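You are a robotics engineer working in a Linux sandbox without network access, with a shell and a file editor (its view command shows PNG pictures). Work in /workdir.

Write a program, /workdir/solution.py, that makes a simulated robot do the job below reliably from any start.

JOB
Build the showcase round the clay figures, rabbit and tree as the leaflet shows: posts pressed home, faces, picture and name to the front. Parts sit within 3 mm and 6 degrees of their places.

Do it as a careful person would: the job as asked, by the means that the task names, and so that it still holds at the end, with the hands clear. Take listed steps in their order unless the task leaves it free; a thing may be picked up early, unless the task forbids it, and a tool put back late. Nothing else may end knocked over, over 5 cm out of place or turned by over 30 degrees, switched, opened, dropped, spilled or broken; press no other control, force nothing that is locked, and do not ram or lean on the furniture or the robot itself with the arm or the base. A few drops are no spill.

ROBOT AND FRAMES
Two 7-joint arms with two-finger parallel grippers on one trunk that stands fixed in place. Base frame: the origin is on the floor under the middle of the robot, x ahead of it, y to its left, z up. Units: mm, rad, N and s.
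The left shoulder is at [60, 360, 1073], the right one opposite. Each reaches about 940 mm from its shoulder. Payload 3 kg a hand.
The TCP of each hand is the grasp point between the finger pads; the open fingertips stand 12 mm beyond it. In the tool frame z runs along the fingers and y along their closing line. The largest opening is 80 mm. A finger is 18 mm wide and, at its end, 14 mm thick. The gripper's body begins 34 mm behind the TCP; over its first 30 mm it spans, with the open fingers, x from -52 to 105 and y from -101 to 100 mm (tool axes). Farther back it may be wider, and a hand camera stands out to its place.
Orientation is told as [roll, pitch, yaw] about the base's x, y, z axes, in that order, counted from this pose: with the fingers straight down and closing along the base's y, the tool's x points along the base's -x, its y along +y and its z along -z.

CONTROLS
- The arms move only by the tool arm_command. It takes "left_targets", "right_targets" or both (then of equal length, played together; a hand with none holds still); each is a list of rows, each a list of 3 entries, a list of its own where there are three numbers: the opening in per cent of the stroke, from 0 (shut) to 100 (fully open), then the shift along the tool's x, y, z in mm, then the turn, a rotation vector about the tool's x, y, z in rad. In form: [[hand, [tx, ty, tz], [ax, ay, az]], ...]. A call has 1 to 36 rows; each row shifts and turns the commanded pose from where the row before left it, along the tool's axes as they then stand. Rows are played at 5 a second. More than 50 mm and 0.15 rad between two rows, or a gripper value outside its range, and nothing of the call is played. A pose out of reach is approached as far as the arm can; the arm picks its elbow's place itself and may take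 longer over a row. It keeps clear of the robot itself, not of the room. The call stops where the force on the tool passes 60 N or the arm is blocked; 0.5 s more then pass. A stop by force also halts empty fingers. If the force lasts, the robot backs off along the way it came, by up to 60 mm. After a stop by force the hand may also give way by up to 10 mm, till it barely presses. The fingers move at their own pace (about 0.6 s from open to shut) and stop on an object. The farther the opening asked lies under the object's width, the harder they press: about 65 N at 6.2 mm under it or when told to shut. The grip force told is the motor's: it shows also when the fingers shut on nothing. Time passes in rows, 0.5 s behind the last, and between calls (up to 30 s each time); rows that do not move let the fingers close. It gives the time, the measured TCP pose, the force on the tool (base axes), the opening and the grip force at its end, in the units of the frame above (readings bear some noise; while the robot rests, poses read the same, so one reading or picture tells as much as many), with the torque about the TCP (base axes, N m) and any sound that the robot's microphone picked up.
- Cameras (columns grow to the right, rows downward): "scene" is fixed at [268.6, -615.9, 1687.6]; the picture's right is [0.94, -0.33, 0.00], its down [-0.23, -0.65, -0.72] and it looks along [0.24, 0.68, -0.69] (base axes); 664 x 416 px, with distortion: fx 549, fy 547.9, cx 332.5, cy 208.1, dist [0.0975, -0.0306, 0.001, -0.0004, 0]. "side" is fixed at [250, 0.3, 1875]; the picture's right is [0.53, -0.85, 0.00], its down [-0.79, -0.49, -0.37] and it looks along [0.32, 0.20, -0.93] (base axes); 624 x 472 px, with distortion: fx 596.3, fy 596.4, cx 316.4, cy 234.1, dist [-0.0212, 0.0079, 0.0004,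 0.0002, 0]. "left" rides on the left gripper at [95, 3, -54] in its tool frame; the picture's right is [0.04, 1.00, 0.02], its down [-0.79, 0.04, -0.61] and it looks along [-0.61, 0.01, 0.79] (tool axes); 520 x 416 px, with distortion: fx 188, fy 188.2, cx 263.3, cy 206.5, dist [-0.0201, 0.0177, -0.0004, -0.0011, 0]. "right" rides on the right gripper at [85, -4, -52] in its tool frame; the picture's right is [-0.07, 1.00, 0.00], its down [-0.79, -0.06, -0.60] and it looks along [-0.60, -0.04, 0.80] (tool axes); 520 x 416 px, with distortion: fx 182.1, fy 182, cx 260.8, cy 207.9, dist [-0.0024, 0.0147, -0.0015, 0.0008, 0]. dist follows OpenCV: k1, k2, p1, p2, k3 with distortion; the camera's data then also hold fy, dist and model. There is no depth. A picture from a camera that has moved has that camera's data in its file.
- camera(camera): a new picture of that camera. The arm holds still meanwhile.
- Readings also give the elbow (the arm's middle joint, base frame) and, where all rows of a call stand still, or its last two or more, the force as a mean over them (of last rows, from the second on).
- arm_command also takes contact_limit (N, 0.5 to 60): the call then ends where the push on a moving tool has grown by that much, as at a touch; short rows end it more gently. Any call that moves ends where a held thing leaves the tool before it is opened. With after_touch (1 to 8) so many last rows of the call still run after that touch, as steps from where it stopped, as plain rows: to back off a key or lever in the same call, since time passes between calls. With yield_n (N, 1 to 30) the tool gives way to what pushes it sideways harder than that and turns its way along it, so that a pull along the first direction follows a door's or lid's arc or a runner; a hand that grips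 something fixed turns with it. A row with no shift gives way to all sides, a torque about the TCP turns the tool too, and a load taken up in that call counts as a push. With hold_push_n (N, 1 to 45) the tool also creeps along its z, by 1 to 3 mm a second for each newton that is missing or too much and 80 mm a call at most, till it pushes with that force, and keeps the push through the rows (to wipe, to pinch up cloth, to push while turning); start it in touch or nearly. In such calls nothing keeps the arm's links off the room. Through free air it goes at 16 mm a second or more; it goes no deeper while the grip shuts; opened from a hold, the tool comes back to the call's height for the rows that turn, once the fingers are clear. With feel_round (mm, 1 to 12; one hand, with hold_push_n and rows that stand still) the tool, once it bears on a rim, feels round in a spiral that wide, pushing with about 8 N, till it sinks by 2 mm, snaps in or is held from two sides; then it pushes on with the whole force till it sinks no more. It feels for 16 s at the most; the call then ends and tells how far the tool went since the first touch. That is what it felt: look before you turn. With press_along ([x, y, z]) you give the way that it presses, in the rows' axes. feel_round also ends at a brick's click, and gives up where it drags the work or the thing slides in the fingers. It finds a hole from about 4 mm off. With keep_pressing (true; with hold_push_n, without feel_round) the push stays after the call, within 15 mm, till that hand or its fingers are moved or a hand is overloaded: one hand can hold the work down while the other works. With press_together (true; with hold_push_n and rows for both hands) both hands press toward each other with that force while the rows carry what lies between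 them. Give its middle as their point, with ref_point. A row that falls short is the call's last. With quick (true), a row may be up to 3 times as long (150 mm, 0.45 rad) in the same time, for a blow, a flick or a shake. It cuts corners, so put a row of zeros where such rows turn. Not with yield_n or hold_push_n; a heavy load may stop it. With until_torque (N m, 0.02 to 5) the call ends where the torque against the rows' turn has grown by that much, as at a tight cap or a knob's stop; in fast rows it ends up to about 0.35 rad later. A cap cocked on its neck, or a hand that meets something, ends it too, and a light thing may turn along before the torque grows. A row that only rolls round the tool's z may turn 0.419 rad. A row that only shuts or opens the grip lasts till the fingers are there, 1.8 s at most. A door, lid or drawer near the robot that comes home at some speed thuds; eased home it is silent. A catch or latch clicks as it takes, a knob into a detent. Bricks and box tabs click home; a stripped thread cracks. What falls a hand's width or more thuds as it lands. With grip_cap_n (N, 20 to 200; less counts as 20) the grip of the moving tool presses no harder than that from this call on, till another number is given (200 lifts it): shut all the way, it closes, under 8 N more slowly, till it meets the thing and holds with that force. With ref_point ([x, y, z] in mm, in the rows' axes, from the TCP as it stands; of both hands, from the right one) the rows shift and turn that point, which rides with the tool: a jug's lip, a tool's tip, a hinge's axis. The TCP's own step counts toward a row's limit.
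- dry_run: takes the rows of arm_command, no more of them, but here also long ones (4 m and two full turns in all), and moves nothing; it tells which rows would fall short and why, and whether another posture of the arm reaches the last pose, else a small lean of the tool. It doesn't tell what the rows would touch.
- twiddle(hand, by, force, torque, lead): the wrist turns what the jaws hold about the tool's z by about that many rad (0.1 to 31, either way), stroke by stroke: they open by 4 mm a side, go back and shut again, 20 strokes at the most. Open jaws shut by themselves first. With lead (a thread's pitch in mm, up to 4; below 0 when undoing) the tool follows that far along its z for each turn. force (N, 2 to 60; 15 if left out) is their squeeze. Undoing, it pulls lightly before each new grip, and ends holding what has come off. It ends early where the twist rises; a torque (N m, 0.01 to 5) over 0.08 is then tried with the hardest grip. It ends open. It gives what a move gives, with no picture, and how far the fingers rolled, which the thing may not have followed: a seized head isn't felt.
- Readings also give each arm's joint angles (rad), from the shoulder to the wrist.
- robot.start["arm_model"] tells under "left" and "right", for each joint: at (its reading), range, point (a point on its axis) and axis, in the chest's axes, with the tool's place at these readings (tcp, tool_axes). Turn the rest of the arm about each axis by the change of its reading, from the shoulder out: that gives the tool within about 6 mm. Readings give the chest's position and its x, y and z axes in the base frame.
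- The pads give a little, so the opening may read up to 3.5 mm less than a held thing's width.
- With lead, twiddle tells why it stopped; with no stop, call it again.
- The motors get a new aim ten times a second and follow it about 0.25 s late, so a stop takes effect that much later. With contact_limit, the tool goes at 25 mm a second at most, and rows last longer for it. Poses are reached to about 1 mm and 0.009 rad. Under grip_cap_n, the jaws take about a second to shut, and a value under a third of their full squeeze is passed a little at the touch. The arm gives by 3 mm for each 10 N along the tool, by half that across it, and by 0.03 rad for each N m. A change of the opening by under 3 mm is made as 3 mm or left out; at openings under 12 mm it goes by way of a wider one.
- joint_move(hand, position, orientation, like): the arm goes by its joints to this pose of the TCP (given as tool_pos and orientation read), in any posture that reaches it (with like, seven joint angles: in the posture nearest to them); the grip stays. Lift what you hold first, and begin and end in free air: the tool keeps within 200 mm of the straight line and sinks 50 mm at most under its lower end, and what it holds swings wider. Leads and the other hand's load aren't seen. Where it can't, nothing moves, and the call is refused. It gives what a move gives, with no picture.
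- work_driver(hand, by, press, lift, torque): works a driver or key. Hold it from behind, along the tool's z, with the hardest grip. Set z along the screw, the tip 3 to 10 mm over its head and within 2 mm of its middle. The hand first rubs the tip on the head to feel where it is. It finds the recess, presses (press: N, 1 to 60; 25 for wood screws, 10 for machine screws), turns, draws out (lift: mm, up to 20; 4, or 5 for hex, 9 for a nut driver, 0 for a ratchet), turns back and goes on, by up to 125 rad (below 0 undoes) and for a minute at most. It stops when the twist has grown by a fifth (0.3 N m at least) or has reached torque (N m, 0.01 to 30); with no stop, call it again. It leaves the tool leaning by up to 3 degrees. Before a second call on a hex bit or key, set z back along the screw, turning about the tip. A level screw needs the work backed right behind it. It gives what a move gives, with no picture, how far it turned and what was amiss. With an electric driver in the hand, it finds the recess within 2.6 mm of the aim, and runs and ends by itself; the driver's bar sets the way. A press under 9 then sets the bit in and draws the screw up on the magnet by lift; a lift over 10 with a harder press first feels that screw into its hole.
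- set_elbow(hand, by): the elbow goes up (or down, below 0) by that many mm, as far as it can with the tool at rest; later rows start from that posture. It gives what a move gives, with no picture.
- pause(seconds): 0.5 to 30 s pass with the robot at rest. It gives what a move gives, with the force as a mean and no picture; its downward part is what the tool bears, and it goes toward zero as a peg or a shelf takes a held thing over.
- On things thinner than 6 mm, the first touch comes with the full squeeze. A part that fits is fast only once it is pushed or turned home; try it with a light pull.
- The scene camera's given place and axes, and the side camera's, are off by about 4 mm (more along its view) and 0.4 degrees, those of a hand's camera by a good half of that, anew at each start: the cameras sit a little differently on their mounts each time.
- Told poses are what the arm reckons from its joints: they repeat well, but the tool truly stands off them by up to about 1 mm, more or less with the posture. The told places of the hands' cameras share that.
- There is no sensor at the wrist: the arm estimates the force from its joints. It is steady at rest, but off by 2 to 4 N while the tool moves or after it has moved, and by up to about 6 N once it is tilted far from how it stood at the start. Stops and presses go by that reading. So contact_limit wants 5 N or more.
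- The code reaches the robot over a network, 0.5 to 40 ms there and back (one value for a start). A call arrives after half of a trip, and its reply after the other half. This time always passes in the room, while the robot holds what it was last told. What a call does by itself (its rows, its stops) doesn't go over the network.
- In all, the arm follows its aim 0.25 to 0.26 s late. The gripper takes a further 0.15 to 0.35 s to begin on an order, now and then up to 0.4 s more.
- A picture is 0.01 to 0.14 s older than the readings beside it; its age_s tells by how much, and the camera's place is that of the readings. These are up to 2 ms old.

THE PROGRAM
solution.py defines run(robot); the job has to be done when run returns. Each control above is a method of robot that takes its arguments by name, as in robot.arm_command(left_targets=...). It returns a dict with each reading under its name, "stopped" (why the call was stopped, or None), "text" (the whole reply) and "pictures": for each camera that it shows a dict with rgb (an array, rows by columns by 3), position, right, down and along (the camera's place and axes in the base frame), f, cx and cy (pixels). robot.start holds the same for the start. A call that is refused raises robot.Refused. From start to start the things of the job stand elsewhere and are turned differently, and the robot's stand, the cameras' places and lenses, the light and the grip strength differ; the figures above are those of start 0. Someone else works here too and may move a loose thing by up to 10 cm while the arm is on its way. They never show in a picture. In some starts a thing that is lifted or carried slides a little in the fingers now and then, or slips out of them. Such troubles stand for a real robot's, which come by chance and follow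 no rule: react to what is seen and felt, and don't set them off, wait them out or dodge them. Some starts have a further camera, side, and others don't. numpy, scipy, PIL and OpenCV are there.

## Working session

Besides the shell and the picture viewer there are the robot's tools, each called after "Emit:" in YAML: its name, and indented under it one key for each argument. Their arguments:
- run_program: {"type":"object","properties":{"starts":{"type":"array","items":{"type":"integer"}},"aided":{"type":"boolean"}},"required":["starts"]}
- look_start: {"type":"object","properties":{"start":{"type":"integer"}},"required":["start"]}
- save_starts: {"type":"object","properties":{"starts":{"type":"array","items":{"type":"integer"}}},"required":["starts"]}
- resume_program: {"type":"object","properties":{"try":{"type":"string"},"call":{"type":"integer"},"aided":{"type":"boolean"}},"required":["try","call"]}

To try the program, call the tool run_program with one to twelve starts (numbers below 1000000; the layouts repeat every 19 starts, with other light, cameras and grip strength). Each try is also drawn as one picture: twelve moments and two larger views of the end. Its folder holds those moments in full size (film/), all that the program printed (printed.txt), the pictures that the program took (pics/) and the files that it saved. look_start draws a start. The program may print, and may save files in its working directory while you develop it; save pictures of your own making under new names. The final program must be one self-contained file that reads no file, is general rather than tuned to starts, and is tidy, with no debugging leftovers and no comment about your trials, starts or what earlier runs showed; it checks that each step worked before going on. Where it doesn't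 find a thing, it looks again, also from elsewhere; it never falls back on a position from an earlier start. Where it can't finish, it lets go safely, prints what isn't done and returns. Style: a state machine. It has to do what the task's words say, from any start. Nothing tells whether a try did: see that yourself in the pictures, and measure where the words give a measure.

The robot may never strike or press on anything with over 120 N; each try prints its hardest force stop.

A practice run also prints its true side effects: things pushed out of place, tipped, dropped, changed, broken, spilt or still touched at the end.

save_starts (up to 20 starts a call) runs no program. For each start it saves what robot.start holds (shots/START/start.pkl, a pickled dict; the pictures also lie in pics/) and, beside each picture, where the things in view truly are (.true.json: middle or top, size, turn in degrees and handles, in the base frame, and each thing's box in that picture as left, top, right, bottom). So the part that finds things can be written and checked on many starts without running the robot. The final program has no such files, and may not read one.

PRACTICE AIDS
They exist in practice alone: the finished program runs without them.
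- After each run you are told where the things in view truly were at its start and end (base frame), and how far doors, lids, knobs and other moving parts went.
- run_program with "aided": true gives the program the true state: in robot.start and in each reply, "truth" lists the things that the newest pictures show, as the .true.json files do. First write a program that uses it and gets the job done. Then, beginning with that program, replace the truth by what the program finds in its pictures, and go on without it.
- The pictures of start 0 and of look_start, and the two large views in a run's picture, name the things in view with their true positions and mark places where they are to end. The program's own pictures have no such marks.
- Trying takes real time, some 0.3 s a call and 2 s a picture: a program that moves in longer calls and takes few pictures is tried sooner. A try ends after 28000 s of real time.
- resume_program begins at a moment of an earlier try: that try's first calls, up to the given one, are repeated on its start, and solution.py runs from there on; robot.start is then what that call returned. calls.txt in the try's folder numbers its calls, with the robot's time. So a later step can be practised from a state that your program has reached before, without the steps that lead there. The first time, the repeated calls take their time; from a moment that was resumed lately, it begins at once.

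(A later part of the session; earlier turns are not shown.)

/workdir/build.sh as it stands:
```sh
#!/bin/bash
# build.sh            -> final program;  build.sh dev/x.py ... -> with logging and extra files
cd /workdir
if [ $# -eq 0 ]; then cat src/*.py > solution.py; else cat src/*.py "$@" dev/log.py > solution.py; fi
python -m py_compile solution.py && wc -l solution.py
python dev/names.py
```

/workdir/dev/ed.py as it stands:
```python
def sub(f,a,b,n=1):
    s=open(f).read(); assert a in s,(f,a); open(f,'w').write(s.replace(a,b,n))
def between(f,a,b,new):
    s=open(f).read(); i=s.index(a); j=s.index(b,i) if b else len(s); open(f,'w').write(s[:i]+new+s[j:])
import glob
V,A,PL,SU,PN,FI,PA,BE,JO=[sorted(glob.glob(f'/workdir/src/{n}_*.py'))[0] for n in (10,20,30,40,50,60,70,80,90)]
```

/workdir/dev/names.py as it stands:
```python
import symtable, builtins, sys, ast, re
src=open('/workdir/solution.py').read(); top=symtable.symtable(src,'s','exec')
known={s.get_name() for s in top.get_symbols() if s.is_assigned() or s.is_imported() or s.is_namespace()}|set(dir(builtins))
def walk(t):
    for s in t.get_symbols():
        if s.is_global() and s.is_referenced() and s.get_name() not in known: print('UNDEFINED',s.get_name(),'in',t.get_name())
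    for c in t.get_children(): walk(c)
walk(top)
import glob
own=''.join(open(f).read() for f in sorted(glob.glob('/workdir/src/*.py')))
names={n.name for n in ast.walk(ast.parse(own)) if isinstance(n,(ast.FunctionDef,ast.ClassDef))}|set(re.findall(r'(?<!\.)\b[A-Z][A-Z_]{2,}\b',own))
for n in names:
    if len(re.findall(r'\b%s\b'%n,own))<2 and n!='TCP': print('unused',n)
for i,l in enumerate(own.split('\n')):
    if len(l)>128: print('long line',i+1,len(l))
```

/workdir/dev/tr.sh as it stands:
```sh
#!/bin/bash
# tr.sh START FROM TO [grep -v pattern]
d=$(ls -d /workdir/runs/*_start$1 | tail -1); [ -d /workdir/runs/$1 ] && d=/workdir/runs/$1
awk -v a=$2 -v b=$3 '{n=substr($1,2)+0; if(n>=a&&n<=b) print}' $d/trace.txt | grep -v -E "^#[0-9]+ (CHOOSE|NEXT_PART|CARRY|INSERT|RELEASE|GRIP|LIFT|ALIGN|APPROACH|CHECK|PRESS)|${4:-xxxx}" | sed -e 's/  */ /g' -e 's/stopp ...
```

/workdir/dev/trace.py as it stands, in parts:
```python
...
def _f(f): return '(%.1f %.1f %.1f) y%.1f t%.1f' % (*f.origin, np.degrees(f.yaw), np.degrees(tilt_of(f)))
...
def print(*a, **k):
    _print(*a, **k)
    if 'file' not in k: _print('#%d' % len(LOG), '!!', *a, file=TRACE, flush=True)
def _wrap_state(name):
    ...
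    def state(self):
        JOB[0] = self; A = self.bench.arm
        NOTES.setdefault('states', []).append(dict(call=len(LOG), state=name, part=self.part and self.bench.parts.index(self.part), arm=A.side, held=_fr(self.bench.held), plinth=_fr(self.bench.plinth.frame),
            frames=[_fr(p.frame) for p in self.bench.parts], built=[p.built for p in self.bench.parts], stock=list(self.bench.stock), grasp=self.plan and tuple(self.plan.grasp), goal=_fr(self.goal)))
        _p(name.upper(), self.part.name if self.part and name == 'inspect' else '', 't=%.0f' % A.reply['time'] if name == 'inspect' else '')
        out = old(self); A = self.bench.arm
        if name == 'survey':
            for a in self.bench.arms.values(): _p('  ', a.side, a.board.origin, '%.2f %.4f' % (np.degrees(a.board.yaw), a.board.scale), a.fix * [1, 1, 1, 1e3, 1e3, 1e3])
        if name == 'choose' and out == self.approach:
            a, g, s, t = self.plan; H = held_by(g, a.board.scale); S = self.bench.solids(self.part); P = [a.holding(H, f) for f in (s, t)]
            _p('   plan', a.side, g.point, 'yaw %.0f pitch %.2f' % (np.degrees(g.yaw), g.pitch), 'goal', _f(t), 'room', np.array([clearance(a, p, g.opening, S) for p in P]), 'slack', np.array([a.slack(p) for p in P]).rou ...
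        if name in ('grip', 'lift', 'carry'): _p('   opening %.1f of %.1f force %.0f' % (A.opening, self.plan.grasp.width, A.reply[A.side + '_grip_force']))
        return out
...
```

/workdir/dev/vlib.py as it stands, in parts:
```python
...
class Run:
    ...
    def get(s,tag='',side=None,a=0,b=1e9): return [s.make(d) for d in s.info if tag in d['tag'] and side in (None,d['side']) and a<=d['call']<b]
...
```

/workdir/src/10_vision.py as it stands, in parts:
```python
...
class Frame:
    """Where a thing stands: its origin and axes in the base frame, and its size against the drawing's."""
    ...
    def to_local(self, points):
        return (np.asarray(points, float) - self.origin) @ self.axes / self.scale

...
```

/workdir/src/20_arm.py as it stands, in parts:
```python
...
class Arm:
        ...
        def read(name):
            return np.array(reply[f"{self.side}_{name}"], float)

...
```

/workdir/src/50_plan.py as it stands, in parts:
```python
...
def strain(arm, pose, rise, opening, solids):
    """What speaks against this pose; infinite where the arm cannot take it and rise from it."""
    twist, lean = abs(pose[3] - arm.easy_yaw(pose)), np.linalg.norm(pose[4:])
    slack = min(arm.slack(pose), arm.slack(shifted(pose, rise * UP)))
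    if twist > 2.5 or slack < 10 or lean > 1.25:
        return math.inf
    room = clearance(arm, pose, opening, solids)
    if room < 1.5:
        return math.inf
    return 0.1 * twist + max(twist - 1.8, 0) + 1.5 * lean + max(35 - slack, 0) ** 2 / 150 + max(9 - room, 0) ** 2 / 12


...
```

```bash
cd /workdir && python - <<'EOF'
exec(open('dev/ed.py').read())
sub(PN,"if twist > 2.5 or slack","if twist > 2.5 + 0.4 * lean or slack")
sub('dev/trace.py',"a.fix * [1, 1, 1, 1e3, 1e3, 1e3])","a.fix * [1, 1, 1, 1e3, 1e3, 1e3], 'leaflet', _f(a.leaflet))")
EOF
export OMP_NUM_THREADS=1; (python dev/mock.py 6 215 & python dev/mock.py 11 12; wait); ls shots | tr '\n' ' '
```

```text
6 cpu24 calls 348 pics 134 [rabbit r x-3 z23 y105 p-0.90 l0.00 r4.0 s13] The showcase is built.;  
11 cpu33 calls 369 pics 141 [rabbit l x0 z24 y38 p0.30 l0.00 r3.8 s46] [pink f r x0 z61 y240 p0.60 l0.00 r7.5 s23] [backdr l x-50 z90 y90 p-0.75 l0.28 r1.9 s17] [wide p l x0 z90 y-90 p0.00 l0.42 r10.9 s24] [name p r x0 z25 y0 p0.75 l0.00 r4.3 s204] The showcase is built.;  backdr/insert/post:-5 backdr/release/post:-5
215 cpu23 calls 348 pics 134 [rabbit r x-3 z23 y105 p-0.90 l0.00 r2.7 s13] The showcase is built.;  
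12 cpu27 calls 352 pics 134 [backdr r x12 z90 y90 p0.75 l0.00 r2.2 s24] [wide p l x-12 z90 y-90 p0.30 l0.42 r13.2 s18] [name p r x0 z25 y0 p0.75 l0.00 r4.3 s253] The showcase is built.;  
0 1 10 1000 11 12 123456 13 14 15 16 17 18 19 2 20 200001 200002 200003 200004 200005 200006 200007 200008 200009 200010 200011 200012 200013 200014 200015 200016 200017 200018 200019 200020 201 202 203 204 205 206 207 208 209 210 211 212 213 214 215 216 217 218 219 220 23 3 31 38 4 5 50 5003 6 7 70001 8 9 
```

```bash
cd /workdir && ./build.sh dev/trace.py
```

```text
1973 solution.py
```

Emit:
run_program:
  starts: [326,327,329,330,331,334,335,340]
  aided: true

```text
start 326: the program ran to its end; ended at 1115 s after 571 calls; force stops 0; side effects: none; picture: runs/019_start326/film.png
truly, at the start (base frame, mm): pink clay figure middle [518.0, 336.0, 789.0], turned 72.0 degrees; purple clay figure middle [724.0, 248.0, 789.0], turned 88.0 degrees; green clay tree middle [545.0, 270.0, 792.0], turned 140.0 degrees; white clay rabbit middle [502.0, 392.0, 775.0], turned 125.0 degrees; painted blue backdrop middle [729.0, 366.0, 802.0], turned -78.0 degrees; wide clear pane middle [685.0, 357.0, 802.0], turned -78.0 degrees; narrow clear pane middle [641.0, 348.0, 802.0], turned -78.0 degrees; narrow clear pane middle [597.0, 338.0, 802.0], turned -78.0 degrees; showcase lid middle [629.0, -76.0, 772.0], turned -55.0 degrees; gold name plate middle [749.0, -38.0, 766.0], turned 102.0 degrees; grooved corner post middle [794.0, 42.0, 813.0], turned -166.0 degrees; grooved corner post middle [803.0, -3.0, 813.0], turned 102.0 degrees; grooved corner post middle [812.0, -48.0, 813.0], turned 107.0 degrees; grooved corner post middle [822.0, -93.0, 813.0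], turned 102.0 degrees; apple doll arm middle [661.0, 580.0, 759.0], turned -78.0 degrees; pink doll bodice middle [658.0, 657.0, 763.0], turned -78.0 degrees
truly, at the end (base frame, mm): pink clay figure middle [630.0, 186.0, 806.0], turned -77.0 degrees; purple clay figure middle [638.0, 145.0, 806.0], turned -79.0 degrees; green clay tree middle [675.0, 107.0, 809.0], turned -161.0 degrees; white clay rabbit middle [632.0, 98.0, 792.0], turned -79.0 degrees; painted blue backdrop middle [695.0, 156.0, 821.0], turned -79.0 degrees; wide clear pane middle [597.0, 136.0, 821.0], turned -79.0 degrees; narrow clear pane middle [660.0, 72.0, 821.0], turned 11.0 degrees; narrow clear pane middle [631.0, 219.0, 821.0], turned 11.0 degrees; showcase lid middle [645.0, 146.0, 884.0], turned -79.0 degrees; gold name plate middle [575.0, 132.0, 778.0], turned -79.0 degrees; grooved corner post middle [582.0, 210.0, 821.0], turned -169.0 degrees; grooved corner post middle [611.0, 63.0, 821.0], turned -168.0 degrees; grooved corner post middle [709.0, 82.0, 821.0], turned 101.0 degrees; grooved corner post middle [680.0, 229.0, 821.0], turned 101.0 degrees; apple doll arm middle [661.0, 580.0, 759.0], turned -78.0 degrees; pink doll bodice middle [658.0, 657.0, 763.0], turned -78.0 degrees
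The showcase is built.
cpu 74 calls 571 shots 160

start 327: the program ran to its end; ended at 1087 s after 543 calls; force stops 0; side effects: none; picture: runs/019_start327/film.png
truly, at the start (base frame, mm): pink clay figure middle [831.0, 207.0, 792.0], turned 39.0 degrees; purple clay figure middle [651.0, 342.0, 792.0], turned -155.0 degrees; green clay tree middle [617.0, 249.0, 794.0], turned 174.0 degrees; white clay rabbit middle [622.0, 294.0, 778.0], turned 76.0 degrees; painted blue backdrop middle [775.0, 308.0, 803.0], turned -88.0 degrees; wide clear pane middle [817.0, 309.0, 803.0], turned -88.0 degrees; narrow clear pane middle [733.0, 306.0, 803.0], turned -88.0 degrees; narrow clear pane middle [691.0, 305.0, 803.0], turned -88.0 degrees; showcase lid middle [655.0, -87.0, 775.0], turned -66.0 degrees; gold name plate middle [769.0, -67.0, 769.0], turned 92.0 degrees; grooved corner post middle [824.0, 0.0, 813.0], turned 92.0 degrees; grooved corner post middle [825.0, -43.0, 813.0], turned 92.0 degrees; grooved corner post middle [826.0, -86.0, 813.0], turned -91.0 degrees; grooved corner post middle [827.0, -129.0, 813.0], turned 92.0 degrees; oblong showcase plinth middle [694.0, 123.0, 765.0], turned -88.0 degrees; showcase work board middle [722.0, 119.0, 756.0], turned -88.0 degrees
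truly, at the end (base frame, mm): pink clay figure middle [693.0, 162.0, 807.0], turned -88.0 degrees; purple clay figure middle [695.0, 123.0, 807.0], turned -87.0 degrees; green clay tree middle [724.0, 83.0, 810.0], turned -142.0 degrees; white clay rabbit middle [682.0, 81.0, 794.0], turned -87.0 degrees; painted blue backdrop middle [749.0, 124.0, 821.0], turned -88.0 degrees; wide clear pane middle [655.0, 121.0, 821.0], turned -88.0 degrees; narrow clear pane middle [699.0, 194.0, 821.0], turned 2.0 degrees; narrow clear pane middle [704.0, 53.0, 821.0], turned 2.0 degrees; showcase lid middle [703.0, 123.0, 880.0], turned 92.0 degrees; gold name plate middle [635.0, 121.0, 781.0], turned -89.0 degrees; grooved corner post middle [747.0, 195.0, 821.0], turned -178.0 degrees; grooved corner post middle [653.0, 192.0, 821.0], turned 92.0 degrees; grooved corner post middle [751.0, 55.0, 821.0], turned -88.0 degrees; grooved corner post middle [657.0, 52.0, 821.0], turned -178.0 degrees; apple doll arm middle [798.0, 549.0, 764.0], turned -88.0 degrees; pink doll bodice middle [808.0, 624.0, 768.0], turned -88.0 degrees
Setback: the right arm did not get there (stopped in row 6 (right hand): the held thing left the tool; the commanded pose is now the measured one)
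The showcase is built.
cpu 83 calls 543 shots 153

start 329: the program ran to its end; ended at 489 s after 213 calls; force stops 4, the hardest at 62 N; side effects: none; picture: runs/019_start329/film.png
truly, at the start (base frame, mm): pink clay figure middle [607.0, 228.0, 795.0], turned 159.0 degrees; purple clay figure middle [632.0, 160.0, 795.0], turned 11.0 degrees; green clay tree middle [620.0, 105.0, 797.0], turned 169.0 degrees; white clay rabbit middle [835.0, 67.0, 780.0], turned 36.0 degrees; painted blue backdrop middle [823.0, 172.0, 807.0], turned -91.0 degrees; wide clear pane middle [777.0, 173.0, 807.0], turned -91.0 degrees; narrow clear pane middle [732.0, 174.0, 807.0], turned -91.0 degrees; narrow clear pane middle [686.0, 175.0, 807.0], turned -91.0 degrees; showcase lid middle [638.0, -245.0, 777.0], turned -113.0 degrees; gold name plate middle [749.0, -234.0, 771.0], turned 89.0 degrees; grooved corner post middle [812.0, -164.0, 818.0], turned 89.0 degrees; grooved corner post middle [811.0, -211.0, 818.0], turned 5.0 degrees; grooved corner post middle [810.0, -257.0, 818.0], turned 89.0 degrees; grooved corner post middle [809.0, -304.0, 818.0], turned 89.0 degrees; oblong showcase plinth middle [678.0, -23.0, 766.0], turned -91.0 degrees; showcase work board middle [709.0, -29.0, 756.0], turned -91.0 degrees
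truly, at the end (base frame, mm): pink clay figure middle [607.0, 228.0, 795.0], turned 159.0 degrees; purple clay figure middle [632.0, 160.0, 795.0], turned 11.0 degrees; green clay tree middle [619.0, 104.0, 797.0], turned 168.0 degrees; white clay rabbit middle [663.0, -68.0, 797.0], turned -95.0 degrees; painted blue backdrop middle [823.0, 172.0, 807.0], turned -91.0 degrees; wide clear pane middle [778.0, 173.0, 807.0], turned -91.0 degrees; narrow clear pane middle [732.0, 174.0, 807.0], turned -91.0 degrees; narrow clear pane middle [686.0, 175.0, 807.0], turned -91.0 degrees; showcase lid middle [638.0, -245.0, 777.0], turned -113.0 degrees; gold name plate middle [749.0, -234.0, 771.0], turned 89.0 degrees; grooved corner post middle [812.0, -164.0, 818.0], turned 89.0 degrees; grooved corner post middle [811.0, -211.0, 818.0], turned 5.0 degrees; grooved corner post middle [810.0, -257.0, 818.0], turned 89.0 degrees; grooved corner post middle [809.0, -304.0, 818.0], turned 89.0 degrees; pink doll bodice middle [817.0, 465.0, 768.0], turned -91.0 degrees; teal t-shirt middle [843.0, -523.0, 764.0], its own corners (two of the hem, then the upper outer ends) [[792.0, -545.0, 745.0], [847.0, -517.0, 744.0], [874.0, -585.0, 743.0], [802.0, -407.0, 744.0]], the middle of its top edge [890.0, -489.0, 744.0], 22% lying open
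Setback: the tree was not found
Setback: the tree was not found
Setback: the left arm did not get there (stopped in row 16 (left hand): the force on the tool passed its limit at 62 N (the readings are from after the stop); the commanded pose is now the measured one)
Setback: the left arm did not get there (stopped in row 14 (left hand): the force on the tool passed its limit at 61 N (the readings are from after the stop); the commanded pose is now the measured one)
Setback: the tree was not found
Setback: the left arm did not get there (stopped in row 14 (left hand): the force on the tool passed its limit at 60 N (the readings are from after the stop); the commanded pose is now the measured one)
Setback: the left arm did not get there (stopped in row 14 (left hand): the force on the tool passed its limit at 60 N (the readings are from after the stop); the commanded pose is now the measured one)
Not done: tree, pink figure, purple figure, post, post, post, post, backdrop, narrow pane, narrow pane, wide pane, lid, name plate
cpu 112 calls 213 shots 83

start 330: the program ran to its end; ended at 1180 s after 617 calls; force stops 0; side effects: none; picture: runs/019_start330/film.png
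truly, at the start (base frame, mm): pink clay figure middle [643.0, 204.0, 784.0], turned 118.0 degrees; purple clay figure middle [606.0, 128.0, 784.0], turned 30.0 degrees; green clay tree middle [607.0, 82.0, 787.0], turned -47.0 degrees; white clay rabbit middle [762.0, -50.0, 770.0], turned 129.0 degrees; painted blue backdrop middle [816.0, 110.0, 797.0], turned -102.0 degrees; wide clear pane middle [772.0, 119.0, 797.0], turned -102.0 degrees; narrow clear pane middle [727.0, 128.0, 797.0], turned -102.0 degrees; narrow clear pane middle [683.0, 138.0, 797.0], turned -102.0 degrees; showcase lid middle [558.0, -247.0, 767.0], turned -103.0 degrees; gold name plate middle [671.0, -273.0, 760.0], turned 78.0 degrees; grooved corner post middle [745.0, -216.0, 808.0], turned 78.0 degrees; grooved corner post middle [736.0, -261.0, 808.0], turned 78.0 degrees; grooved corner post middle [726.0, -307.0, 808.0], turned 81.0 degrees; grooved corner post middle [716.0, -352.0, 808.0], turned 81.0 degrees; oblong showcase plinth middle [640.0, -54.0, 755.0], turned -102.0 degrees; showcase work board middle [668.0, -66.0, 746.0], turned -102.0 degrees
truly, at the end (base frame, mm): pink clay figure middle [653.0, -12.0, 802.0], turned -102.0 degrees; purple clay figure middle [644.0, -54.0, 802.0], turned -102.0 degrees; green clay tree middle [664.0, -103.0, 804.0], turned -2.0 degrees; white clay rabbit middle [619.0, -94.0, 787.0], turned -101.0 degrees; painted blue backdrop middle [701.0, -66.0, 816.0], turned -102.0 degrees; wide clear pane middle [602.0, -45.0, 816.0], turned -102.0 degrees; narrow clear pane middle [668.0, 18.0, 816.0], turned -12.0 degrees; narrow clear pane middle [636.0, -130.0, 816.0], turned -12.0 degrees; showcase lid middle [652.0, -55.0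, 880.0], turned -102.0 degrees; gold name plate middle [580.0, -40.0, 773.0], turned -102.0 degrees; grooved corner post middle [586.0, -119.0, 816.0], turned 78.0 degrees; grooved corner post middle [618.0, 29.0, 816.0], turned 78.0 degrees; grooved corner post middle [685.0, -140.0, 816.0], turned 78.0 degrees; grooved corner post middle [716.0, 8.0, 816.0], turned 78.0 degrees; teal t-shirt middle [711.0, -576.0, 754.0], its own corners (two of the hem, then the upper outer ends) [[657.0, -588.0, 735.0], [716.0, -571.0, 734.0], [730.0, -643.0, 733.0], [692.0, -454.0, 734.0]], the middle of its top edge [763.0, -551.0, 734.0], 22% lying open; folded teal t-shirt middle [601.0, -823.0, 763.0], turned -101.0 degrees
Setback: the post has slid in the fingers
Setback: the backdrop slipped out of the fingers
Setback: the name plate seems to have been moved
The showcase is built.
cpu 72 calls 617 shots 170

start 331: the program ran to its end; ended at 452 s after 209 calls; force stops 0; side effects: none; picture: runs/019_start331/film.png
truly, at the start (base frame, mm): pink clay figure middle [491.0, 448.0, 792.0], turned -114.0 degrees; purple clay figure middle [519.0, 377.0, 792.0], turned -66.0 degrees; green clay tree middle [513.0, 324.0, 794.0], turned 41.0 degrees; white clay rabbit middle [710.0, 309.0, 778.0], turned 67.0 degrees; painted blue backdrop middle [705.0, 415.0, 804.0], turned -81.0 degrees; wide clear pane middle [662.0, 409.0, 804.0], turned -81.0 degrees; narrow clear pane middle [620.0, 402.0, 804.0], turned -81.0 degrees; narrow clear pane middle [575.0, 396.0, 804.0], turned -81.0 degrees; showcase lid middle [586.0, 3.0, 776.0], turned 115.0 degrees; gold name plate middle [704.0, 28.0, 769.0], turned 99.0 degrees; grooved corner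 post middle [750.0, 103.0, 814.0], turned 100.0 degrees; grooved corner post middle [757.0, 59.0, 814.0], turned 11.0 degrees; grooved corner post middle [764.0, 16.0, 814.0], turned 99.0 degrees; grooved corner post middle [770.0, -28.0, 814.0], turned 99.0 degrees; oblong showcase plinth middle [603.0, 211.0, 765.0], turned -81.0 degrees; showcase work board middle [632.0, 211.0, 756.0], turned -81.0 degrees
truly, at the end (base frame, mm): pink clay figure middle [491.0, 448.0, 792.0], turned -114.0 degrees; purple clay figure middle [519.0, 377.0, 792.0], turned -66.0 degrees; green clay tree middle [604.0, 338.0, 771.0], turned -91.0 degrees; white clay rabbit middle [597.0, 167.0, 794.0], turned -82.0 degrees; painted blue backdrop middle [705.0, 415.0, 804.0], turned -81.0 degrees; wide clear pane middle [663.0, 409.0, 804.0], turned -81.0 degrees; narrow clear pane middle [620.0, 402.0, 804.0], turned -81.0 degrees; narrow clear pane middle [575.0, 396.0, 804.0], turned -81.0 degrees; showcase lid middle [586.0, 3.0, 776.0], turned 115.0 degrees; gold name plate middle [704.0, 28.0, 769.0], turned 99.0 degrees; grooved corner post middle [750.0, 103.0, 814.0], turned 100.0 degrees; grooved corner post middle [757.0, 59.0, 814.0], turned 11.0 degrees; grooved corner post middle [764.0, 16.0, 814.0], turned 99.0 degrees; grooved corner post middle [770.0, -28.0, 814.0], turned 99.0 degrees; apple doll arm middle [652.0, 641.0, 764.0], turned -81.0 degrees; red hat flower middle [735.0, 603.0, 760.0], turned -81.0 degrees
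Setback: the left arm did not get there (stopped in row 9 (left hand): the held thing left the tool; the commanded pose is now the measured one)
Setback: there is no room to take the tree
Setback: there is no room to take the tree
Setback: there is no room to take the tree
Setback: there is no room to take the tree
Setback: there is no room to take the tree
Setback: there is no room to take the tree
Not done: tree, pink figure, purple figure, post, post, post, post, backdrop, narrow pane, narrow pane, wide pane, lid, name plate
cpu 90 calls 209 shots 74

start 334: the program ran to its end; ended at 677 s after 279 calls; force stops 0; side effects: none; picture: runs/019_start334/film.png
truly, at the start (base frame, mm): pink clay figure middle [829.0, 0.0, 786.0], turned 97.0 degrees; purple clay figure middle [719.0, 171.0, 786.0], turned 73.0 degrees; green clay tree middle [674.0, 76.0, 788.0], turned 172.0 degrees; white clay rabbit middle [700.0, 129.0, 772.0], turned -112.0 degrees; painted blue backdrop middle [831.0, 102.0, 797.0], turned -102.0 degrees; wide clear pane middle [877.0, 92.0, 797.0], turned -102.0 degrees; narrow clear pane middle [793.0, 110.0, 797.0], turned -102.0 degrees; narrow clear pane middle [751.0, 119.0, 797.0], turned -102.0 degrees; showcase lid middle [635.0, -245.0, 769.0], turned 86.0 degrees; gold name plate middle [739.0, -270.0, 763.0], turned 78.0 degrees; grooved corner post middle [809.0, -216.0, 808.0], turned 78.0 degrees; grooved corner post middle [800.0, -259.0, 808.0], turned 78.0 degrees; grooved corner post middle [791.0, -302.0, 808.0], turned 78.0 degrees; grooved corner post middle [781.0, -345.0, 808.0], turned 78.0 degrees; oblong showcase plinth middle [710.0, -63.0, 758.0], turned -102.0 degrees; showcase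 work board middle [737.0, -74.0, 750.0], turned -102.0 degrees
truly, at the end (base frame, mm): pink clay figure middle [829.0, 0.0, 786.0], turned 97.0 degrees; purple clay figure middle [719.0, 171.0, 786.0], turned 73.0 degrees; green clay tree middle [719.0, -201.0, 764.0], turned -176.0 degrees; white clay rabbit middle [700.0, 129.0, 772.0], turned -112.0 degrees; painted blue backdrop middle [831.0, 102.0, 797.0], turned -102.0 degrees; wide clear pane middle [877.0, 92.0, 797.0], turned -102.0 degrees; narrow clear pane middle [793.0, 110.0, 797.0], turned -102.0 degrees; narrow clear pane middle [751.0, 119.0, 797.0], turned -102.0 degrees; showcase lid middle [635.0, -245.0, 769.0], turned 86.0 degrees; gold name plate middle [739.0, -270.0, 763.0], turned 78.0 degrees; grooved corner post middle [809.0, -216.0, 808.0], turned 78.0 degrees; grooved corner post middle [800.0, -259.0, 808.0], turned 78.0 degrees; grooved corner post middle [791.0, -302.0, 808.0], turned 78.0 degrees; grooved corner post middle [781.0, -345.0, 808.0], turned 78.0 degrees; teal t-shirt middle [778.0, -584.0, 758.0], its own corners (two of the hem, then the upper outer ends) [[724.0, -596.0, 739.0], [783.0, -579.0, 738.0], [797.0, -651.0, 737.0], [759.0, -462.0, 738.0]], the middle of its top edge [830.0, -559.0, 738.0], 22% lying open; folded teal t-shirt middle [667.0, -831.0, 767.0], turned -101.0 degrees
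Setback: the tree seems to have been moved
Setback: the tree is not where it was put
Setback: the tree was not found
Setback: the tree was not found
Setback: the tree was not found
Setback: the tree was not found
Not done: rabbit, tree, pink figure, purple figure, post, post, post, post, backdrop, narrow pane, narrow pane, wide pane, lid, name plate
cpu 170 calls 279 shots 113

start 335: the program ran to its end; ended at 1335 s after 552 calls; force stops 0; side effects: none; picture: runs/019_start335/film.png
truly, at the start (base frame, mm): pink clay figure middle [821.0, -93.0, 793.0], turned -5.0 degrees; purple clay figure middle [691.0, 47.0, 793.0], turned 172.0 degrees; green clay tree middle [676.0, -13.0, 796.0], turned 155.0 degrees; white clay rabbit middle [672.0, 94.0, 779.0], turned -109.0 degrees; painted blue backdrop middle [817.0, 25.0, 805.0], turned -100.0 degrees; wide clear pane middle [864.0, 17.0, 805.0], turned -100.0 degrees; narrow clear pane middle [779.0, 32.0, 805.0], turned -100.0 degrees; narrow clear pane middle [737.0, 40.0, 805.0], turned -100.0 degrees; showcase lid middle [625.0, -344.0, 777.0], turned -80.0 degrees; gold name plate middle [736.0, -347.0, 771.0], turned 80.0 degrees; grooved corner post middle [804.0, -292.0, 816.0], turned -102.0 degrees; grooved corner post middle [797.0, -335.0, 816.0], turned 80.0 degrees; grooved corner post middle [789.0, -378.0, 816.0], turned 80.0 degrees; grooved corner post middle [781.0, -421.0, 816.0], turned 80.0 degrees; oblong showcase plinth middle [701.0, -142.0, 766.0], turned -100.0 degrees; apple doll arm middle [887.0, 246.0, 766.0], turned -100.0 degrees
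truly, at the end (base frame, mm): pink clay figure middle [581.0, -462.0, 765.0], turned 4.0 degrees; purple clay figure middle [679.0, -562.0, 757.0], turned -94.0 degrees; green clay tree middle [669.0, -599.0, 761.0], turned 104.0 degrees; white clay rabbit middle [676.0, -508.0, 801.0], turned -96.0 degrees; painted blue backdrop middle [816.0, 26.0, 805.0], turned -100.0 degrees; wide clear pane middle [865.0, 16.0, 805.0], turned -100.0 degrees; narrow clear pane middle [781.0, 32.0, 805.0], turned -100.0 degrees; narrow clear pane middle [739.0, 40.0, 805.0], turned -100.0 degrees; showcase lid middle [625.0, -350.0, 780.0], turned -84.0 degrees; gold name plate middle [710.0, -359.0, 762.0], turned 88.0 degrees; grooved corner post middle [647.0, -535.0, 826.0], turned -99.0 degrees; grooved corner post middle [766.0, -151.0, 763.0], turned 60.0 degrees; grooved corner post middle [762.0, -408.0, 839.0], turned 81.0 degrees; grooved corner post middle [772.0, -494.0, 755.0], turned -107.0 degrees; oblong showcase plinth middle [696.0, -465.0, 775.0], turned -99.0 degrees; teal t-shirt middle [784.0, -661.0, 766.0], its own corners (two of the hem, then the upper outer ends) [[731.0, -675.0, 747.0], [789.0, -656.0, 746.0], [805.0, -728.0, 745.0], [759.0, -545.0, 745.0]], the middle of its top edge [835.0, -634.0, 746.0], 22% lying open
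Setback: the right arm did not get there (it fell short)
Setback: the right arm did not get there (it fell short)
Setback: the post was not found
Setback: the post was not found
Setback: the post was not found
Setback: the right arm did not get there (it fell short)
Setback: the right arm did not get there (it fell short)
Setback: there is no room to take the post
Setback: the right arm did not get there (it fell short)
Setback: the right arm did not get there (it fell short)
Not done: post, post, backdrop, narrow pane, narrow pane, wide pane, lid, name plate
cpu 353 calls 552 shots 156

start 340: the program ran to its end; ended at 990 s after 512 calls; force stops 0; side effects: none; picture: runs/019_start340/film.png
truly, at the start (base frame, mm): pink clay figure middle [678.0, 204.0, 784.0], turned -22.0 degrees; purple clay figure middle [474.0, 278.0, 784.0], turned -163.0 degrees; green clay tree middle [494.0, 232.0, 786.0], turned -89.0 degrees; white clay rabbit middle [504.0, 341.0, 769.0], turned 93.0 degrees; painted blue backdrop middle [682.0, 324.0, 796.0], turned -83.0 degrees; wide clear pane middle [637.0, 319.0, 796.0], turned -83.0 degrees; narrow clear pane middle [592.0, 314.0, 796.0], turned -83.0 degrees; narrow clear pane middle [548.0, 309.0, 796.0], turned -83.0 degrees; showcase lid middle [558.0, -116.0, 767.0], turned 114.0 degrees; gold name plate middle [680.0, -63.0, 757.0], turned 100.0 degrees; grooved corner post middle [717.0, -3.0, 807.0], turned 97.0 degrees; grooved corner post middle [723.0, -49.0, 807.0], turned -89.0 degrees; grooved corner post middle [728.0, -94.0, 807.0], turned 97.0 degrees; grooved corner post middle [733.0, -140.0, 807.0], turned 179.0 degrees; apple doll arm middle [634.0, 544.0, 753.0], turned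 -83.0 degrees; folded teal t-shirt middle [775.0, -626.0, 763.0], turned -82.0 degrees
truly, at the end (base frame, mm): pink clay figure middle [565.0, 154.0, 801.0], turned -83.0 degrees; purple clay figure middle [571.0, 113.0, 801.0], turned -83.0 degrees; green clay tree middle [606.0, 73.0, 803.0], turned -45.0 degrees; white clay rabbit middle [561.0, 68.0, 786.0], turned -85.0 degrees; painted blue backdrop middle [627.0, 120.0, 815.0], turned -83.0 degrees; wide clear pane middle [529.0, 107.0, 815.0], turned -83.0 degrees; narrow clear pane middle [569.0, 188.0, 815.0], turned 7.0 degrees; narrow clear pane middle [586.0, 39.0, 815.0], turned 7.0 degrees; showcase lid middle [578.0, 114.0, 879.0], turned 96.0 degrees; gold name plate middle [507.0, 106.0, 772.0], turned -84.0 degrees; grooved corner post middle [619.0, 194.0, 815.0], turned 97.0 degrees; grooved corner post middle [520.0, 182.0, 815.0], turned -83.0 degrees; grooved corner post middle [636.0, 45.0, 815.0], turned 96.0 degrees; grooved corner post middle [537.0, 34.0, 815.0], turned -174.0 degrees; apple doll arm middle [634.0, 544.0, 753.0], turned -83.0 degrees; pink doll bodice middle [637.0, 621.0, 757.0], turned -83.0 degrees
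The showcase is built.
cpu 69 calls 512 shots 146
```

```bash
cd /workdir; grep -n -E '!!|unwind|dry' runs/019_start335/trace.txt | cut -c1-250 | head -20; grep -h leaflet runs/019_*/trace.txt | sed 's/.*leaflet//' | paste - -
```

```text
192:#252 !! Setback: the right arm did not get there (it fell short)
261:#333 !! Setback: the right arm did not get there (it fell short)
309:#379 !! Setback: the post was not found
379:#488 !! Setback: the post was not found
390:#503 !! Setback: the post was not found
398:#511 !! Setback: the right arm did not get there (it fell short)
400:#514 !! Setback: the right arm did not get there (it fell short)
412:#533 !! Setback: there is no room to take the post
422:#545 !! Setback: the right arm did not get there (it fell short)
424:#548 !! Setback: the right arm did not get there (it fell short)
428:#552 !! Not done: post, post, backdrop, narrow pane, narrow pane, wide pane, lid, name plate
429:#552 !! cpu 353 calls 552 shots 156
 (0.0 208.0 -12.0) y4.6 t0.0	 (0.0 206.5 -12.0) y5.2 t0.0
 (0.0 242.5 -12.0) y7.4 t0.0	 (0.0 242.5 -12.0) y8.0 t0.0
 (0.0 212.5 -12.0) y3.4 t0.0	 (0.0 212.5 -12.0) y3.4 t0.0
 (0.0 184.0 -12.0) y0.6 t0.0	 (0.0 184.0 -12.0) y0.6 t0.0
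 (0.0 197.5 -12.0) y1.7 t0.0	 (0.0 199.0 -12.0) y1.7 t0.0
 (0.0 218.5 -12.0) y-5.2 t0.0	 (0.0 217.0 -12.0) y-3.4 t0.0
 (0.0 202.0 -12.0) y-4.6 t0.0	 (0.0 202.0 -12.0) y-4.0 t0.0
 (0.0 217.0 -12.0) y2.9 t0.0	 (0.0 218.5 -12.0) y2.9 t0.0
```

View /workdir/runs/019_start335/film.png

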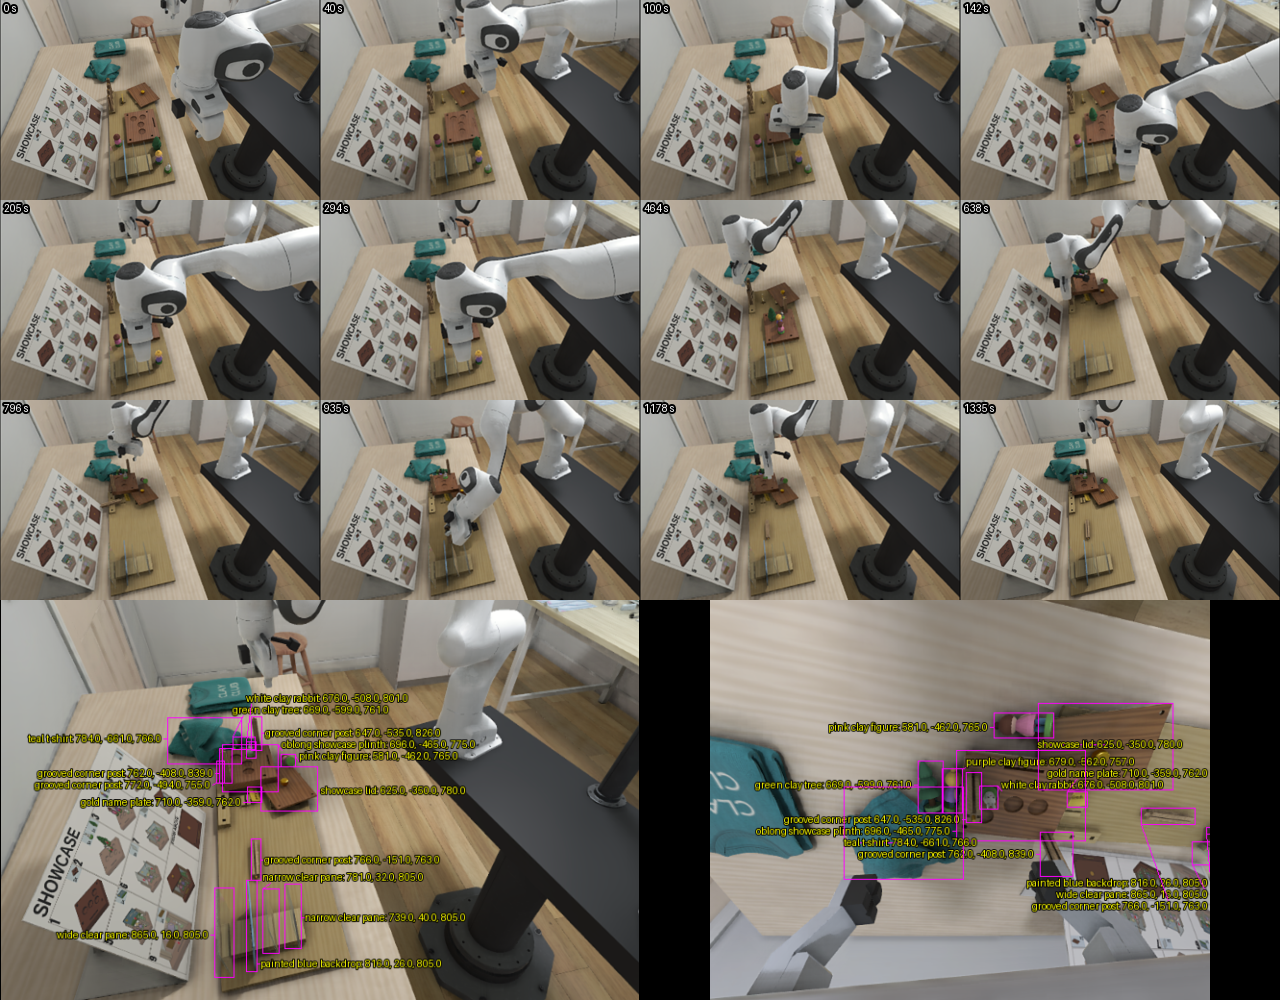

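```bash
cd /workdir && dev/tr.sh 335 235 345 | cut -c1-170; cat dev/moves.py | head -20
```

```text
#235 opening 15.1 of 15.2 force 59
#236 held post s0.56 shift [ 0.09 0.05 -0.02] turn [-0.03 0.48 0. ] (-74.1 64.7 59.7) y0.5 t0.6 | true (-76.5 64.6 49.7) y-180 t1
#236 measure plinth 1 s0.65 (0.4 5.0 -0.0) y0.6 t0.0 d0.2 | true (0.8 5.1 0.3) y0 t0
#238 play 7.0 h14.21 [-74.86 64.77 126.61] F [1. 0.7 0.6] g 15.1 
#239 play 15.0 h7.91 [-73.86 65.7 119.99] F [-0.5 -0.6 0.5] g 15.1 stop 9 
#240 play 15.0 h8.21 [-74.39 65.71 120.31] F [-0.4 -1.2 1.5] g 15.1 stop 6 
#242 play 15.0 h1.51 [-73.95 65.04 113.27] F [-0.3 0.8 2.3] g 15.1 stop 11
#243 play 15.0 h1.51 [-74.46 64.94 113.27] F [0. 0.6 2.1] g 15.1 stop 7 
#244 play 30 h1.21 [-75.41 66.59 112.95] F [-0.7 0.8 4.2] g 15.1 stop 10
#245 play 30 h1.41 [-74.51 66.97 113.16] F [0.3 1. 4. ] g 15.1 stop 11
#246 play 42 h0.01 [-75.58 67.52 111.69] F [0.3 2.3 5.4] g 15.1 snap stop 14
#247 play 42 h0.01 [-75.84 68.96 111.69] F [-0.8 1. 7.8] g 15.1 stop 15
#248 play 42 h-0.09 [-76.99 70.57 111.58] F [-1. -0.4 7.4] g 15.1 stop 14
#249 play 42 h-0.19 [-77.23 72.45 111.48] F [-1.8 0.8 8. ] g 15.1 stop 14
#250 play 42 h-0.19 [-77.8 74.37 111.48] F [-0.4 0.5 7. ] g 15.1 stop 15
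#251 play 42 h-0.09 [-77.69 76.1 111.58] F [-1.4 0.8 9.1] g 15.1 stop 14
#252 !! Setback: the right arm did not get there (it fell short)
#252 RECOVER 
#256 play 7.0 h27.11 [226.95 135.91 140.33] F [ 0.1 0.7 -0.9] g 15.1 stop 3 
#257 play 7.0 h26.61 [227.53 137.4 139.81] F [-0.4 1. -1.3] g 15.1 stop 4 
#258 play 7.0 h26.31 [227.57 137.2 139.49] F [ 0. 1. -1.5] g 15.1 stop 4 
#259 play 15.0 h25.51 [227.63 136.89 138.65] F [ 0.7 1.1 -0.7] g 15.1 stop 7 
#260 play 15.0 h25.31 [227.34 136.73 138.44] F [1.4 0.9 0.7] g 15.1 stop 7 
#262 play 15.0 h25.71 [228.47 136.94 138.86] F [-0.1 1.1 -1.4] g 15.1 stop 7 
#263 play 15.0 h25.31 [228.65 136.54 138.44] F [0.5 0.8 0.2] g 15.1 stop 7 
#265 play 15.0 h25.91 [227.6 138.17 139.07] F [-0.7 0.4 -0.8] g 15.1 stop 7 
#266 play 15.0 h25.51 [227.56 137.84 138.65] F [ 1.5 0.6 -0.8] g 15.1 stop 7 
#268 play 15.0 h25.71 [225.87 136.56 138.86] F [-0.8 1.2 -0.3] g 15.1 stop 7 
#269 play 15.0 h25.61 [225.95 136.15 138.75] F [1.3 0.8 0.7] g 15.1 stop 7 
#271 play 15.0 h25.41 [227.17 135.31 138.54] F [ 1. 1.3 -0.4] g 15.1 stop 8 
#272 play 15.0 h24.91 [227.31 135.12 138.02] F [ 0.1 1.7 -0.2] g 15.1 stop 7 
#274 play 15.0 h25.11 [229.46 136.8 138.23] F [-0.3 0.7 0.8] g 15.1 stop 7 
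#275 play 15.0 h24.61 [230.03 136.58 137.7 ] F [0.3 0.3 1. ] g 15.1 stop 7 
#277 play 15.0 h25.21 [228.96 137.77 138.33] F [ 1.5 1.1 -1.1] g 15.1 stop 7 
#278 play 15.0 h24.81 [229.17 138.35 137.91] F [ 0.4 1.1 -0.3] g 15.1 stop 7 
#280 play 15.0 h24.91 [227.24 138.42 138.02] F [0.4 1. 1.1] g 15.1 stop 7 
#281 play 15.0 h24.31 [227.1 139.14 137.39] F [-0.5 2.5 0.6] g 15.1 stop 8 
#283 play 15.0 h24.61 [225.96 138.4 137.7 ] F [-0.3 1.6 1.1] g 15.1 stop 8 
#284 play 15.0 h24.31 [225.65 138.34 137.39] F [1.1 0.7 0.4] g 15.1 stop 7 
#286 play 15.0 h24.81 [224.51 136.42 137.91] F [ 0.2 1.1 -0.9] g 15.1 stop 8 
#287 play 15.0 h24.71 [224.69 136.56 137.81] F [ 0.5 1.1 -0.5] g 15.1 stop 6 
#289 play 15.0 h25.31 [225.63 134.38 138.44] F [-0.4 1.7 -1.1] g 15.1 stop 8 
#290 play 15.0 h25.01 [225.22 134.31 138.12] F [ 1.2 2.2 -0.3] g 15.1 stop 7 
#292 play 15.0 h25.21 [227.7 133.59 138.33] F [ 1.3 1.6 -0.6] g 15.1 stop 8 
#293 play 15.0 h25.31 [227.43 134.5 138.44] F [-0.1 1.6 0.6] g 15.1 stop 7 
#295 play 15.0 h25.01 [228.67 134.73 138.12] F [ 1.3 1.5 -0.3] g 15.1 stop 8 
#296 play 15.0 h24.61 [230.06 134.13 137.7 ] F [ 0.1 0.8 -1.2] g 15.1 stop 7 
#297 play 15.0 h24.61 [229.84 134.73 137.7 ] F [0.6 0.5 0.7] g 15.1 stop 6 
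#300 SCAN 
#304 measure post 2 s0.16 (-73.3 67.7 22.1) y4.8 t0.1 d3.8 | true (180.8 135.5 3.6) y-180 t0
#304 measure post 2 s0.12 (266.4 135.1 13.3) y-5.6 t0.2 d7.2 | true (244.8 130.2 47.8) y177 t13
#304 measure post 2 s0.12 (266.2 134.5 13.7) y-5.3 t0.2 d7.2 | true (244.8 130.2 47.8) y177 t13
#304 search post s0.63 (181.4 135.9 13.6) y-0.1 t0.1 cpu 1.6 | true (180.8 135.5 3.6) y-180 t0
#304 search post s0.56 (181.0 132.5 20.7) y1.4 t0.3 cpu 1.6 | true (180.8 135.5 3.6) y-180 t0
#304 search post s0.56 (181.0 132.5 20.7) y1.4 t0.3 cpu 1.7 | true (180.8 135.5 3.6) y-180 t0
#304 INSPECT post t=614
#308 measure post 2 s0.60 (181.4 135.5 13.8) y0.0 t0.1 d0.4 | true (180.8 135.5 3.6) y-180 t0
#309 plan right (0, 0, 90) yaw 0 pitch 0.00 goal (-75.2 64.2 22.0) y90.6 t0.0 room [ 5.28 30.16] slack [70. 41.] twist [-1. 0.24]
#312 play 7.0 [181.29 135.5 127.59] F [0.2 0.8 1. ] g 25.8 stop 7 
#315 opening 15.1 of 15.2 force 58
#318 held post s0.59 shift [-0.08 0.05 0.23] turn [-0.08 1.14 0.01] (181.8 133.6 55.9) y-0.2 t1.1 | true (182.0 134.7 45.6) y179 t0
#318 opening 15.1 of 15.2 force 59
#319 opening 15.1 of 15.2 force 59
#320 held post s0.56 shift [-0.44 -0.07 0.22] turn [ 0.02 -1.24 -0. ] (-77.9 64.6 60.1) y90.3 t1.4 | true (-75.5 64.7 49.7) y-90 t2
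#320 measure plinth 1 s0.09 (0.1 6.7 -0.0) y0.4 t0.0 d1.6
#322 play 7.0 h14.35 [-74.91 64.44 127.56] F [0.7 1.1 1. ] g 15.1 
#323 play 15.0 h-8.85 [-74.96 64.21 103.18] F [0.4 2.4 1.7] g 15.1 
#324 play 30 h-12.05 [-76.35 65.34 99.81] F [0.8 1.5 3.4] g 15.1 stop 13
#325 play 30 h-12.05 [-76.26 65.46 99.81] F [0.8 2.3 3. ] g 15.1 stop 12
#326 play 42 h-12.35 [-76.3 68.56 99.5 ] F [-0.9 1. 4.6] g 15.1 stop 15
#327 play 42 h-12.55 [-77.44 71.87 99.29] F [-0.7 1. 6.8] g 15.1 stop 15
#328 play 42 h-13.05 [-81.33 75. 98.76] F [-0.3 1. 7.6] g 15.1 stop 16
#329 play 42 h-13.75 [-84.56 78.04 98.02] F [-0.3 2. 7. ] g 15.1 stop 16
#330 play 42 h-14.65 [-89.91 80.37 97.07] F [-0.4 1.7 10.3] g 15.1 stop 16
#331 play 42 h-16.45 [-95.8 81.63 95.18] F [-6.5 5.6 46.4] g 15.1 
#332 play 55 h-37.75 [-104.13 83.94 72.79] F [-0.1 18.6 55. ] g 15.1 
#333 !! Setback: the right arm did not get there (it fell short)
#333 RECOVER 
#337 play 7.0 h5.75 [181.1 134.83 118.66] F [-0.9 1.7 0.5] g 15.1 
#338 play 15.0 h-10.35 [181.16 135.15 101.73] F [ 0.9 1.2 11.1] g 15.1 
#341 SCAN 
#345 measure post 2 s0.15 (-71.9 67.8 21.7) y94.8 t0.0 d4.6 | LIES t90 err [-22.8 246.2 46. ]
#345 measure post 2 s0.25 (177.6 135.1 20.8) y4.4 t0.2 d4.1 | LIES t90 err [-3. 1. 45.1]
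#345 measure post 2 s0.25 (177.6 135.1 20.8) y4.4 t0.2 d4.1 | LIES t90 err [-3. 1. 45.1]
#345 search post s0.44 (266.9 125.3 24.8) y2.2 t0.3 cpu 1.5 | true (261.9 113.0 28.8) y-179 t5
#345 search post s0.43 (282.6 176.5 -1.9) y3.7 t0.2 cpu 1.4 | true (261.9 113.0 28.8) y-179 t5
#345 search post s0.41 (286.8 185.4 -0.4) y5.0 t0.1 cpu 1.5 | true (261.9 113.0 28.8) y-179 t5
# lists changes of true places that the program did not make: moves.py START...
exec(open('/workdir/dev/vlib.py').read())
for s in sys.argv[1:]:
    R=Run(int(s) if s.isdigit() else s); last={}; B=Frame(*R.info[-1]['board']); names=[p.name for p in sum(leaflet(),[])]
    for i,(n,k,r) in enumerate(R.log):
        if n!='camera':
            if r.get('heard') and 'snap' not in str(r['heard']): print(s,i,'heard',r['heard'],R.state(i)['state'])
            if r.get('stopped') and 'as much as was asked' not in r['stopped']: print(s,i,r['stopped'][:150],R.state(i)['state'])
            continue
        for t in r.get('truth') or []:
            if 'post' in t['name'] or 'narrow' in t['name'] or 'tilt' not in t: continue
            c=B.to_local(t['centre']); key=t['name']
            if key in last and np.linalg.norm(c-last[key][1])>4:
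                j=last[key][0]; st=[x for x in R.notes['states'] if j<=x['call']<=i]
                held=any(x['state'] in('lift','carry','insert') and KEY.get(names[x['part']],names[x['part']].split()[0]) in key for x in st)
                if not held: print(s,key,'#%d-%d'%(j,i),last[key][1].round(),'->',c.round(),'yaw',last[key][2],t['yaw'],'tilt',t['tilt'],'|',names[R.state(j)['part'] or 0],R.state(j)['state'],[x['state'] for x in st][:12])
            last[key]=(i,c,t['yaw'])
```

```bash
cd /workdir && cat > dev/t24.py <<'EOF'
exec(open('/workdir/dev/vlib.py').read())
Rn=Run(int(sys.argv[1])); B=Frame(*Rn.info[-1]['board'])
for i in range(int(sys.argv[2]),int(sys.argv[3])):
    n,k,r=Rn.log[i]
    if n!='arm_command': continue
    s='left' if 'left_targets' in k else 'right'; rows=k[s+'_targets']
    print(i+1,k.get('contact_limit'),len(rows),np.sum([x[1] for x in rows],0),B.to_local(r[s+'_tool_pos']),np.array(r[s+'_orientation'])*57.3,r[s+'_contact_force'],r[s+'_torque'],r.get('heard'),(r['stopped'] or '')[:int(sys.argv[4])])
print(r[s+'_joint angles'])
EOF
python dev/t24.py 335 236 253 0;python dev/t24.py 335 246 247 400
```

```text
237 None 2 [-0.27  0.2   0.  ] [-74.86  64.66 149.53] [-0.11 -0.86 80.11] [-0.2, 1.2, 0.3] [-0.15, -0.13, 0.02] None 
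238 7.0 6 [ 0.42  0.14 22.24] [-74.86  64.77 126.61] [-0.11 -0.86 80.11] [1.0, 0.7, 0.6] [-0.08, -0.04, -0.08] None 
239 15.0 13 [ 0.4   0.02 22.51] [-73.86  65.7  119.99] [ 0.23 -0.57 79.99] [-0.5, -0.6, 0.5] [-0.21, -0.25, 0.06] None 
240 15.0 10 [ 0.3   0.01 16.91] [-74.39  65.71 120.31] [ 0.11 -1.03 79.93] [-0.4, -1.2, 1.5] [-0.12, -0.21, 0.07] None 
241 None 3 [ 1.13  0.01 -4.02] [-73.76  65.18 123.67] [ 0.   -1.09 79.93] [0.5, 1.6, -0.4] [-0.19, -0.07, 0.05] None 
242 15.0 12 [ 0.46  0.28 20.75] [-73.95  65.04 113.27] [ 0.11 -0.97 79.99] [-0.3, 0.8, 2.3] [-0.18, -0.13, 0.16] None 
243 15.0 7 [ 0.23  0.14 10.52] [-74.46  64.94 113.27] [ 0.17 -0.8  79.99] [0.0, 0.6, 2.1] [-0.09, -0.02, 0.17] None 
244 30 16 [ 0.54  0.02 30.  ] [-75.41  66.59 112.95] [ 0.29 -0.69 79.88] [-0.7, 0.8, 4.2] [-0.22, -0.13, 0.13] None 
245 30 16 [ 0.54  0.02 29.68] [-74.51  66.97 113.16] [ 0.17 -0.69 79.88] [0.3, 1.0, 4.0] [-0.16, 0.0, 0.03] None 
246 42 16 [ 0.54  0.02 30.  ] [-75.58  67.52 111.69] [-0.23 -0.8  79.88] [0.3, 2.3, 5.4] [-0.27, -0.29, -0.01] snap 
247 42 16 [ 0.52  0.02 28.8 ] [-75.84  68.96 111.69] [-0.4  -0.92 79.7 ] [-0.8, 1.0, 7.8] [-0.17, -0.17, 0.04] None 
248 42 16 [ 0.52  0.02 28.8 ] [-76.99  70.57 111.58] [-0.57 -0.97 79.7 ] [-1.0, -0.4, 7.4] [-0.05, -0.3, 0.05] None 
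249 42 16 [ 0.52  0.02 28.7 ] [-77.23  72.45 111.48] [-0.8  -1.09 79.59] [-1.8, 0.8, 8.0] [-0.1, -0.14, -0.03] None 
250 42 16 [ 0.52  0.02 28.6 ] [-77.8   74.37 111.48] [-0.92 -1.32 79.59] [-0.4, 0.5, 7.0] [-0.03, -0.2, 0.05] None 
251 42 16 [ 0.52  0.02 28.6 ] [-77.69  76.1  111.58] [-0.92 -1.43 79.42] [-1.4, 0.8, 9.1] [-0.03, 0.04, 0.02] None 
252 None 1 [-0.  -0.  -0.1] [-77.68  76.   111.58] [-0.92 -1.43 79.42] [-1.4, 0.9, 9.2] [-0.03, 0.11, 0.02] None 
253 None 4 [ -0.5   -0.32 -19.99] [-78.87  76.64 130.29] [-0.8  -1.2  79.48] [1.1, 1.6, -4.2] [0.0, -0.21, 0.0] None 
[-0.005, 1.07, 0.649, 1.063, -0.604, 1.159, -0.789]
247 42 16 [ 0.52  0.02 28.8 ] [-75.84  68.96 111.69] [-0.4  -0.92 79.7 ] [-0.8, 1.0, 7.8] [-0.17, -0.17, 0.04] None stopped in row 15 (right hand): the force on the tool changed by as much as was asked; the commanded pose now lies on the row's line, as far along as the tool got
[-0.037, 1.086, 0.682, 1.108, -0.651, 1.136, -0.763]
```

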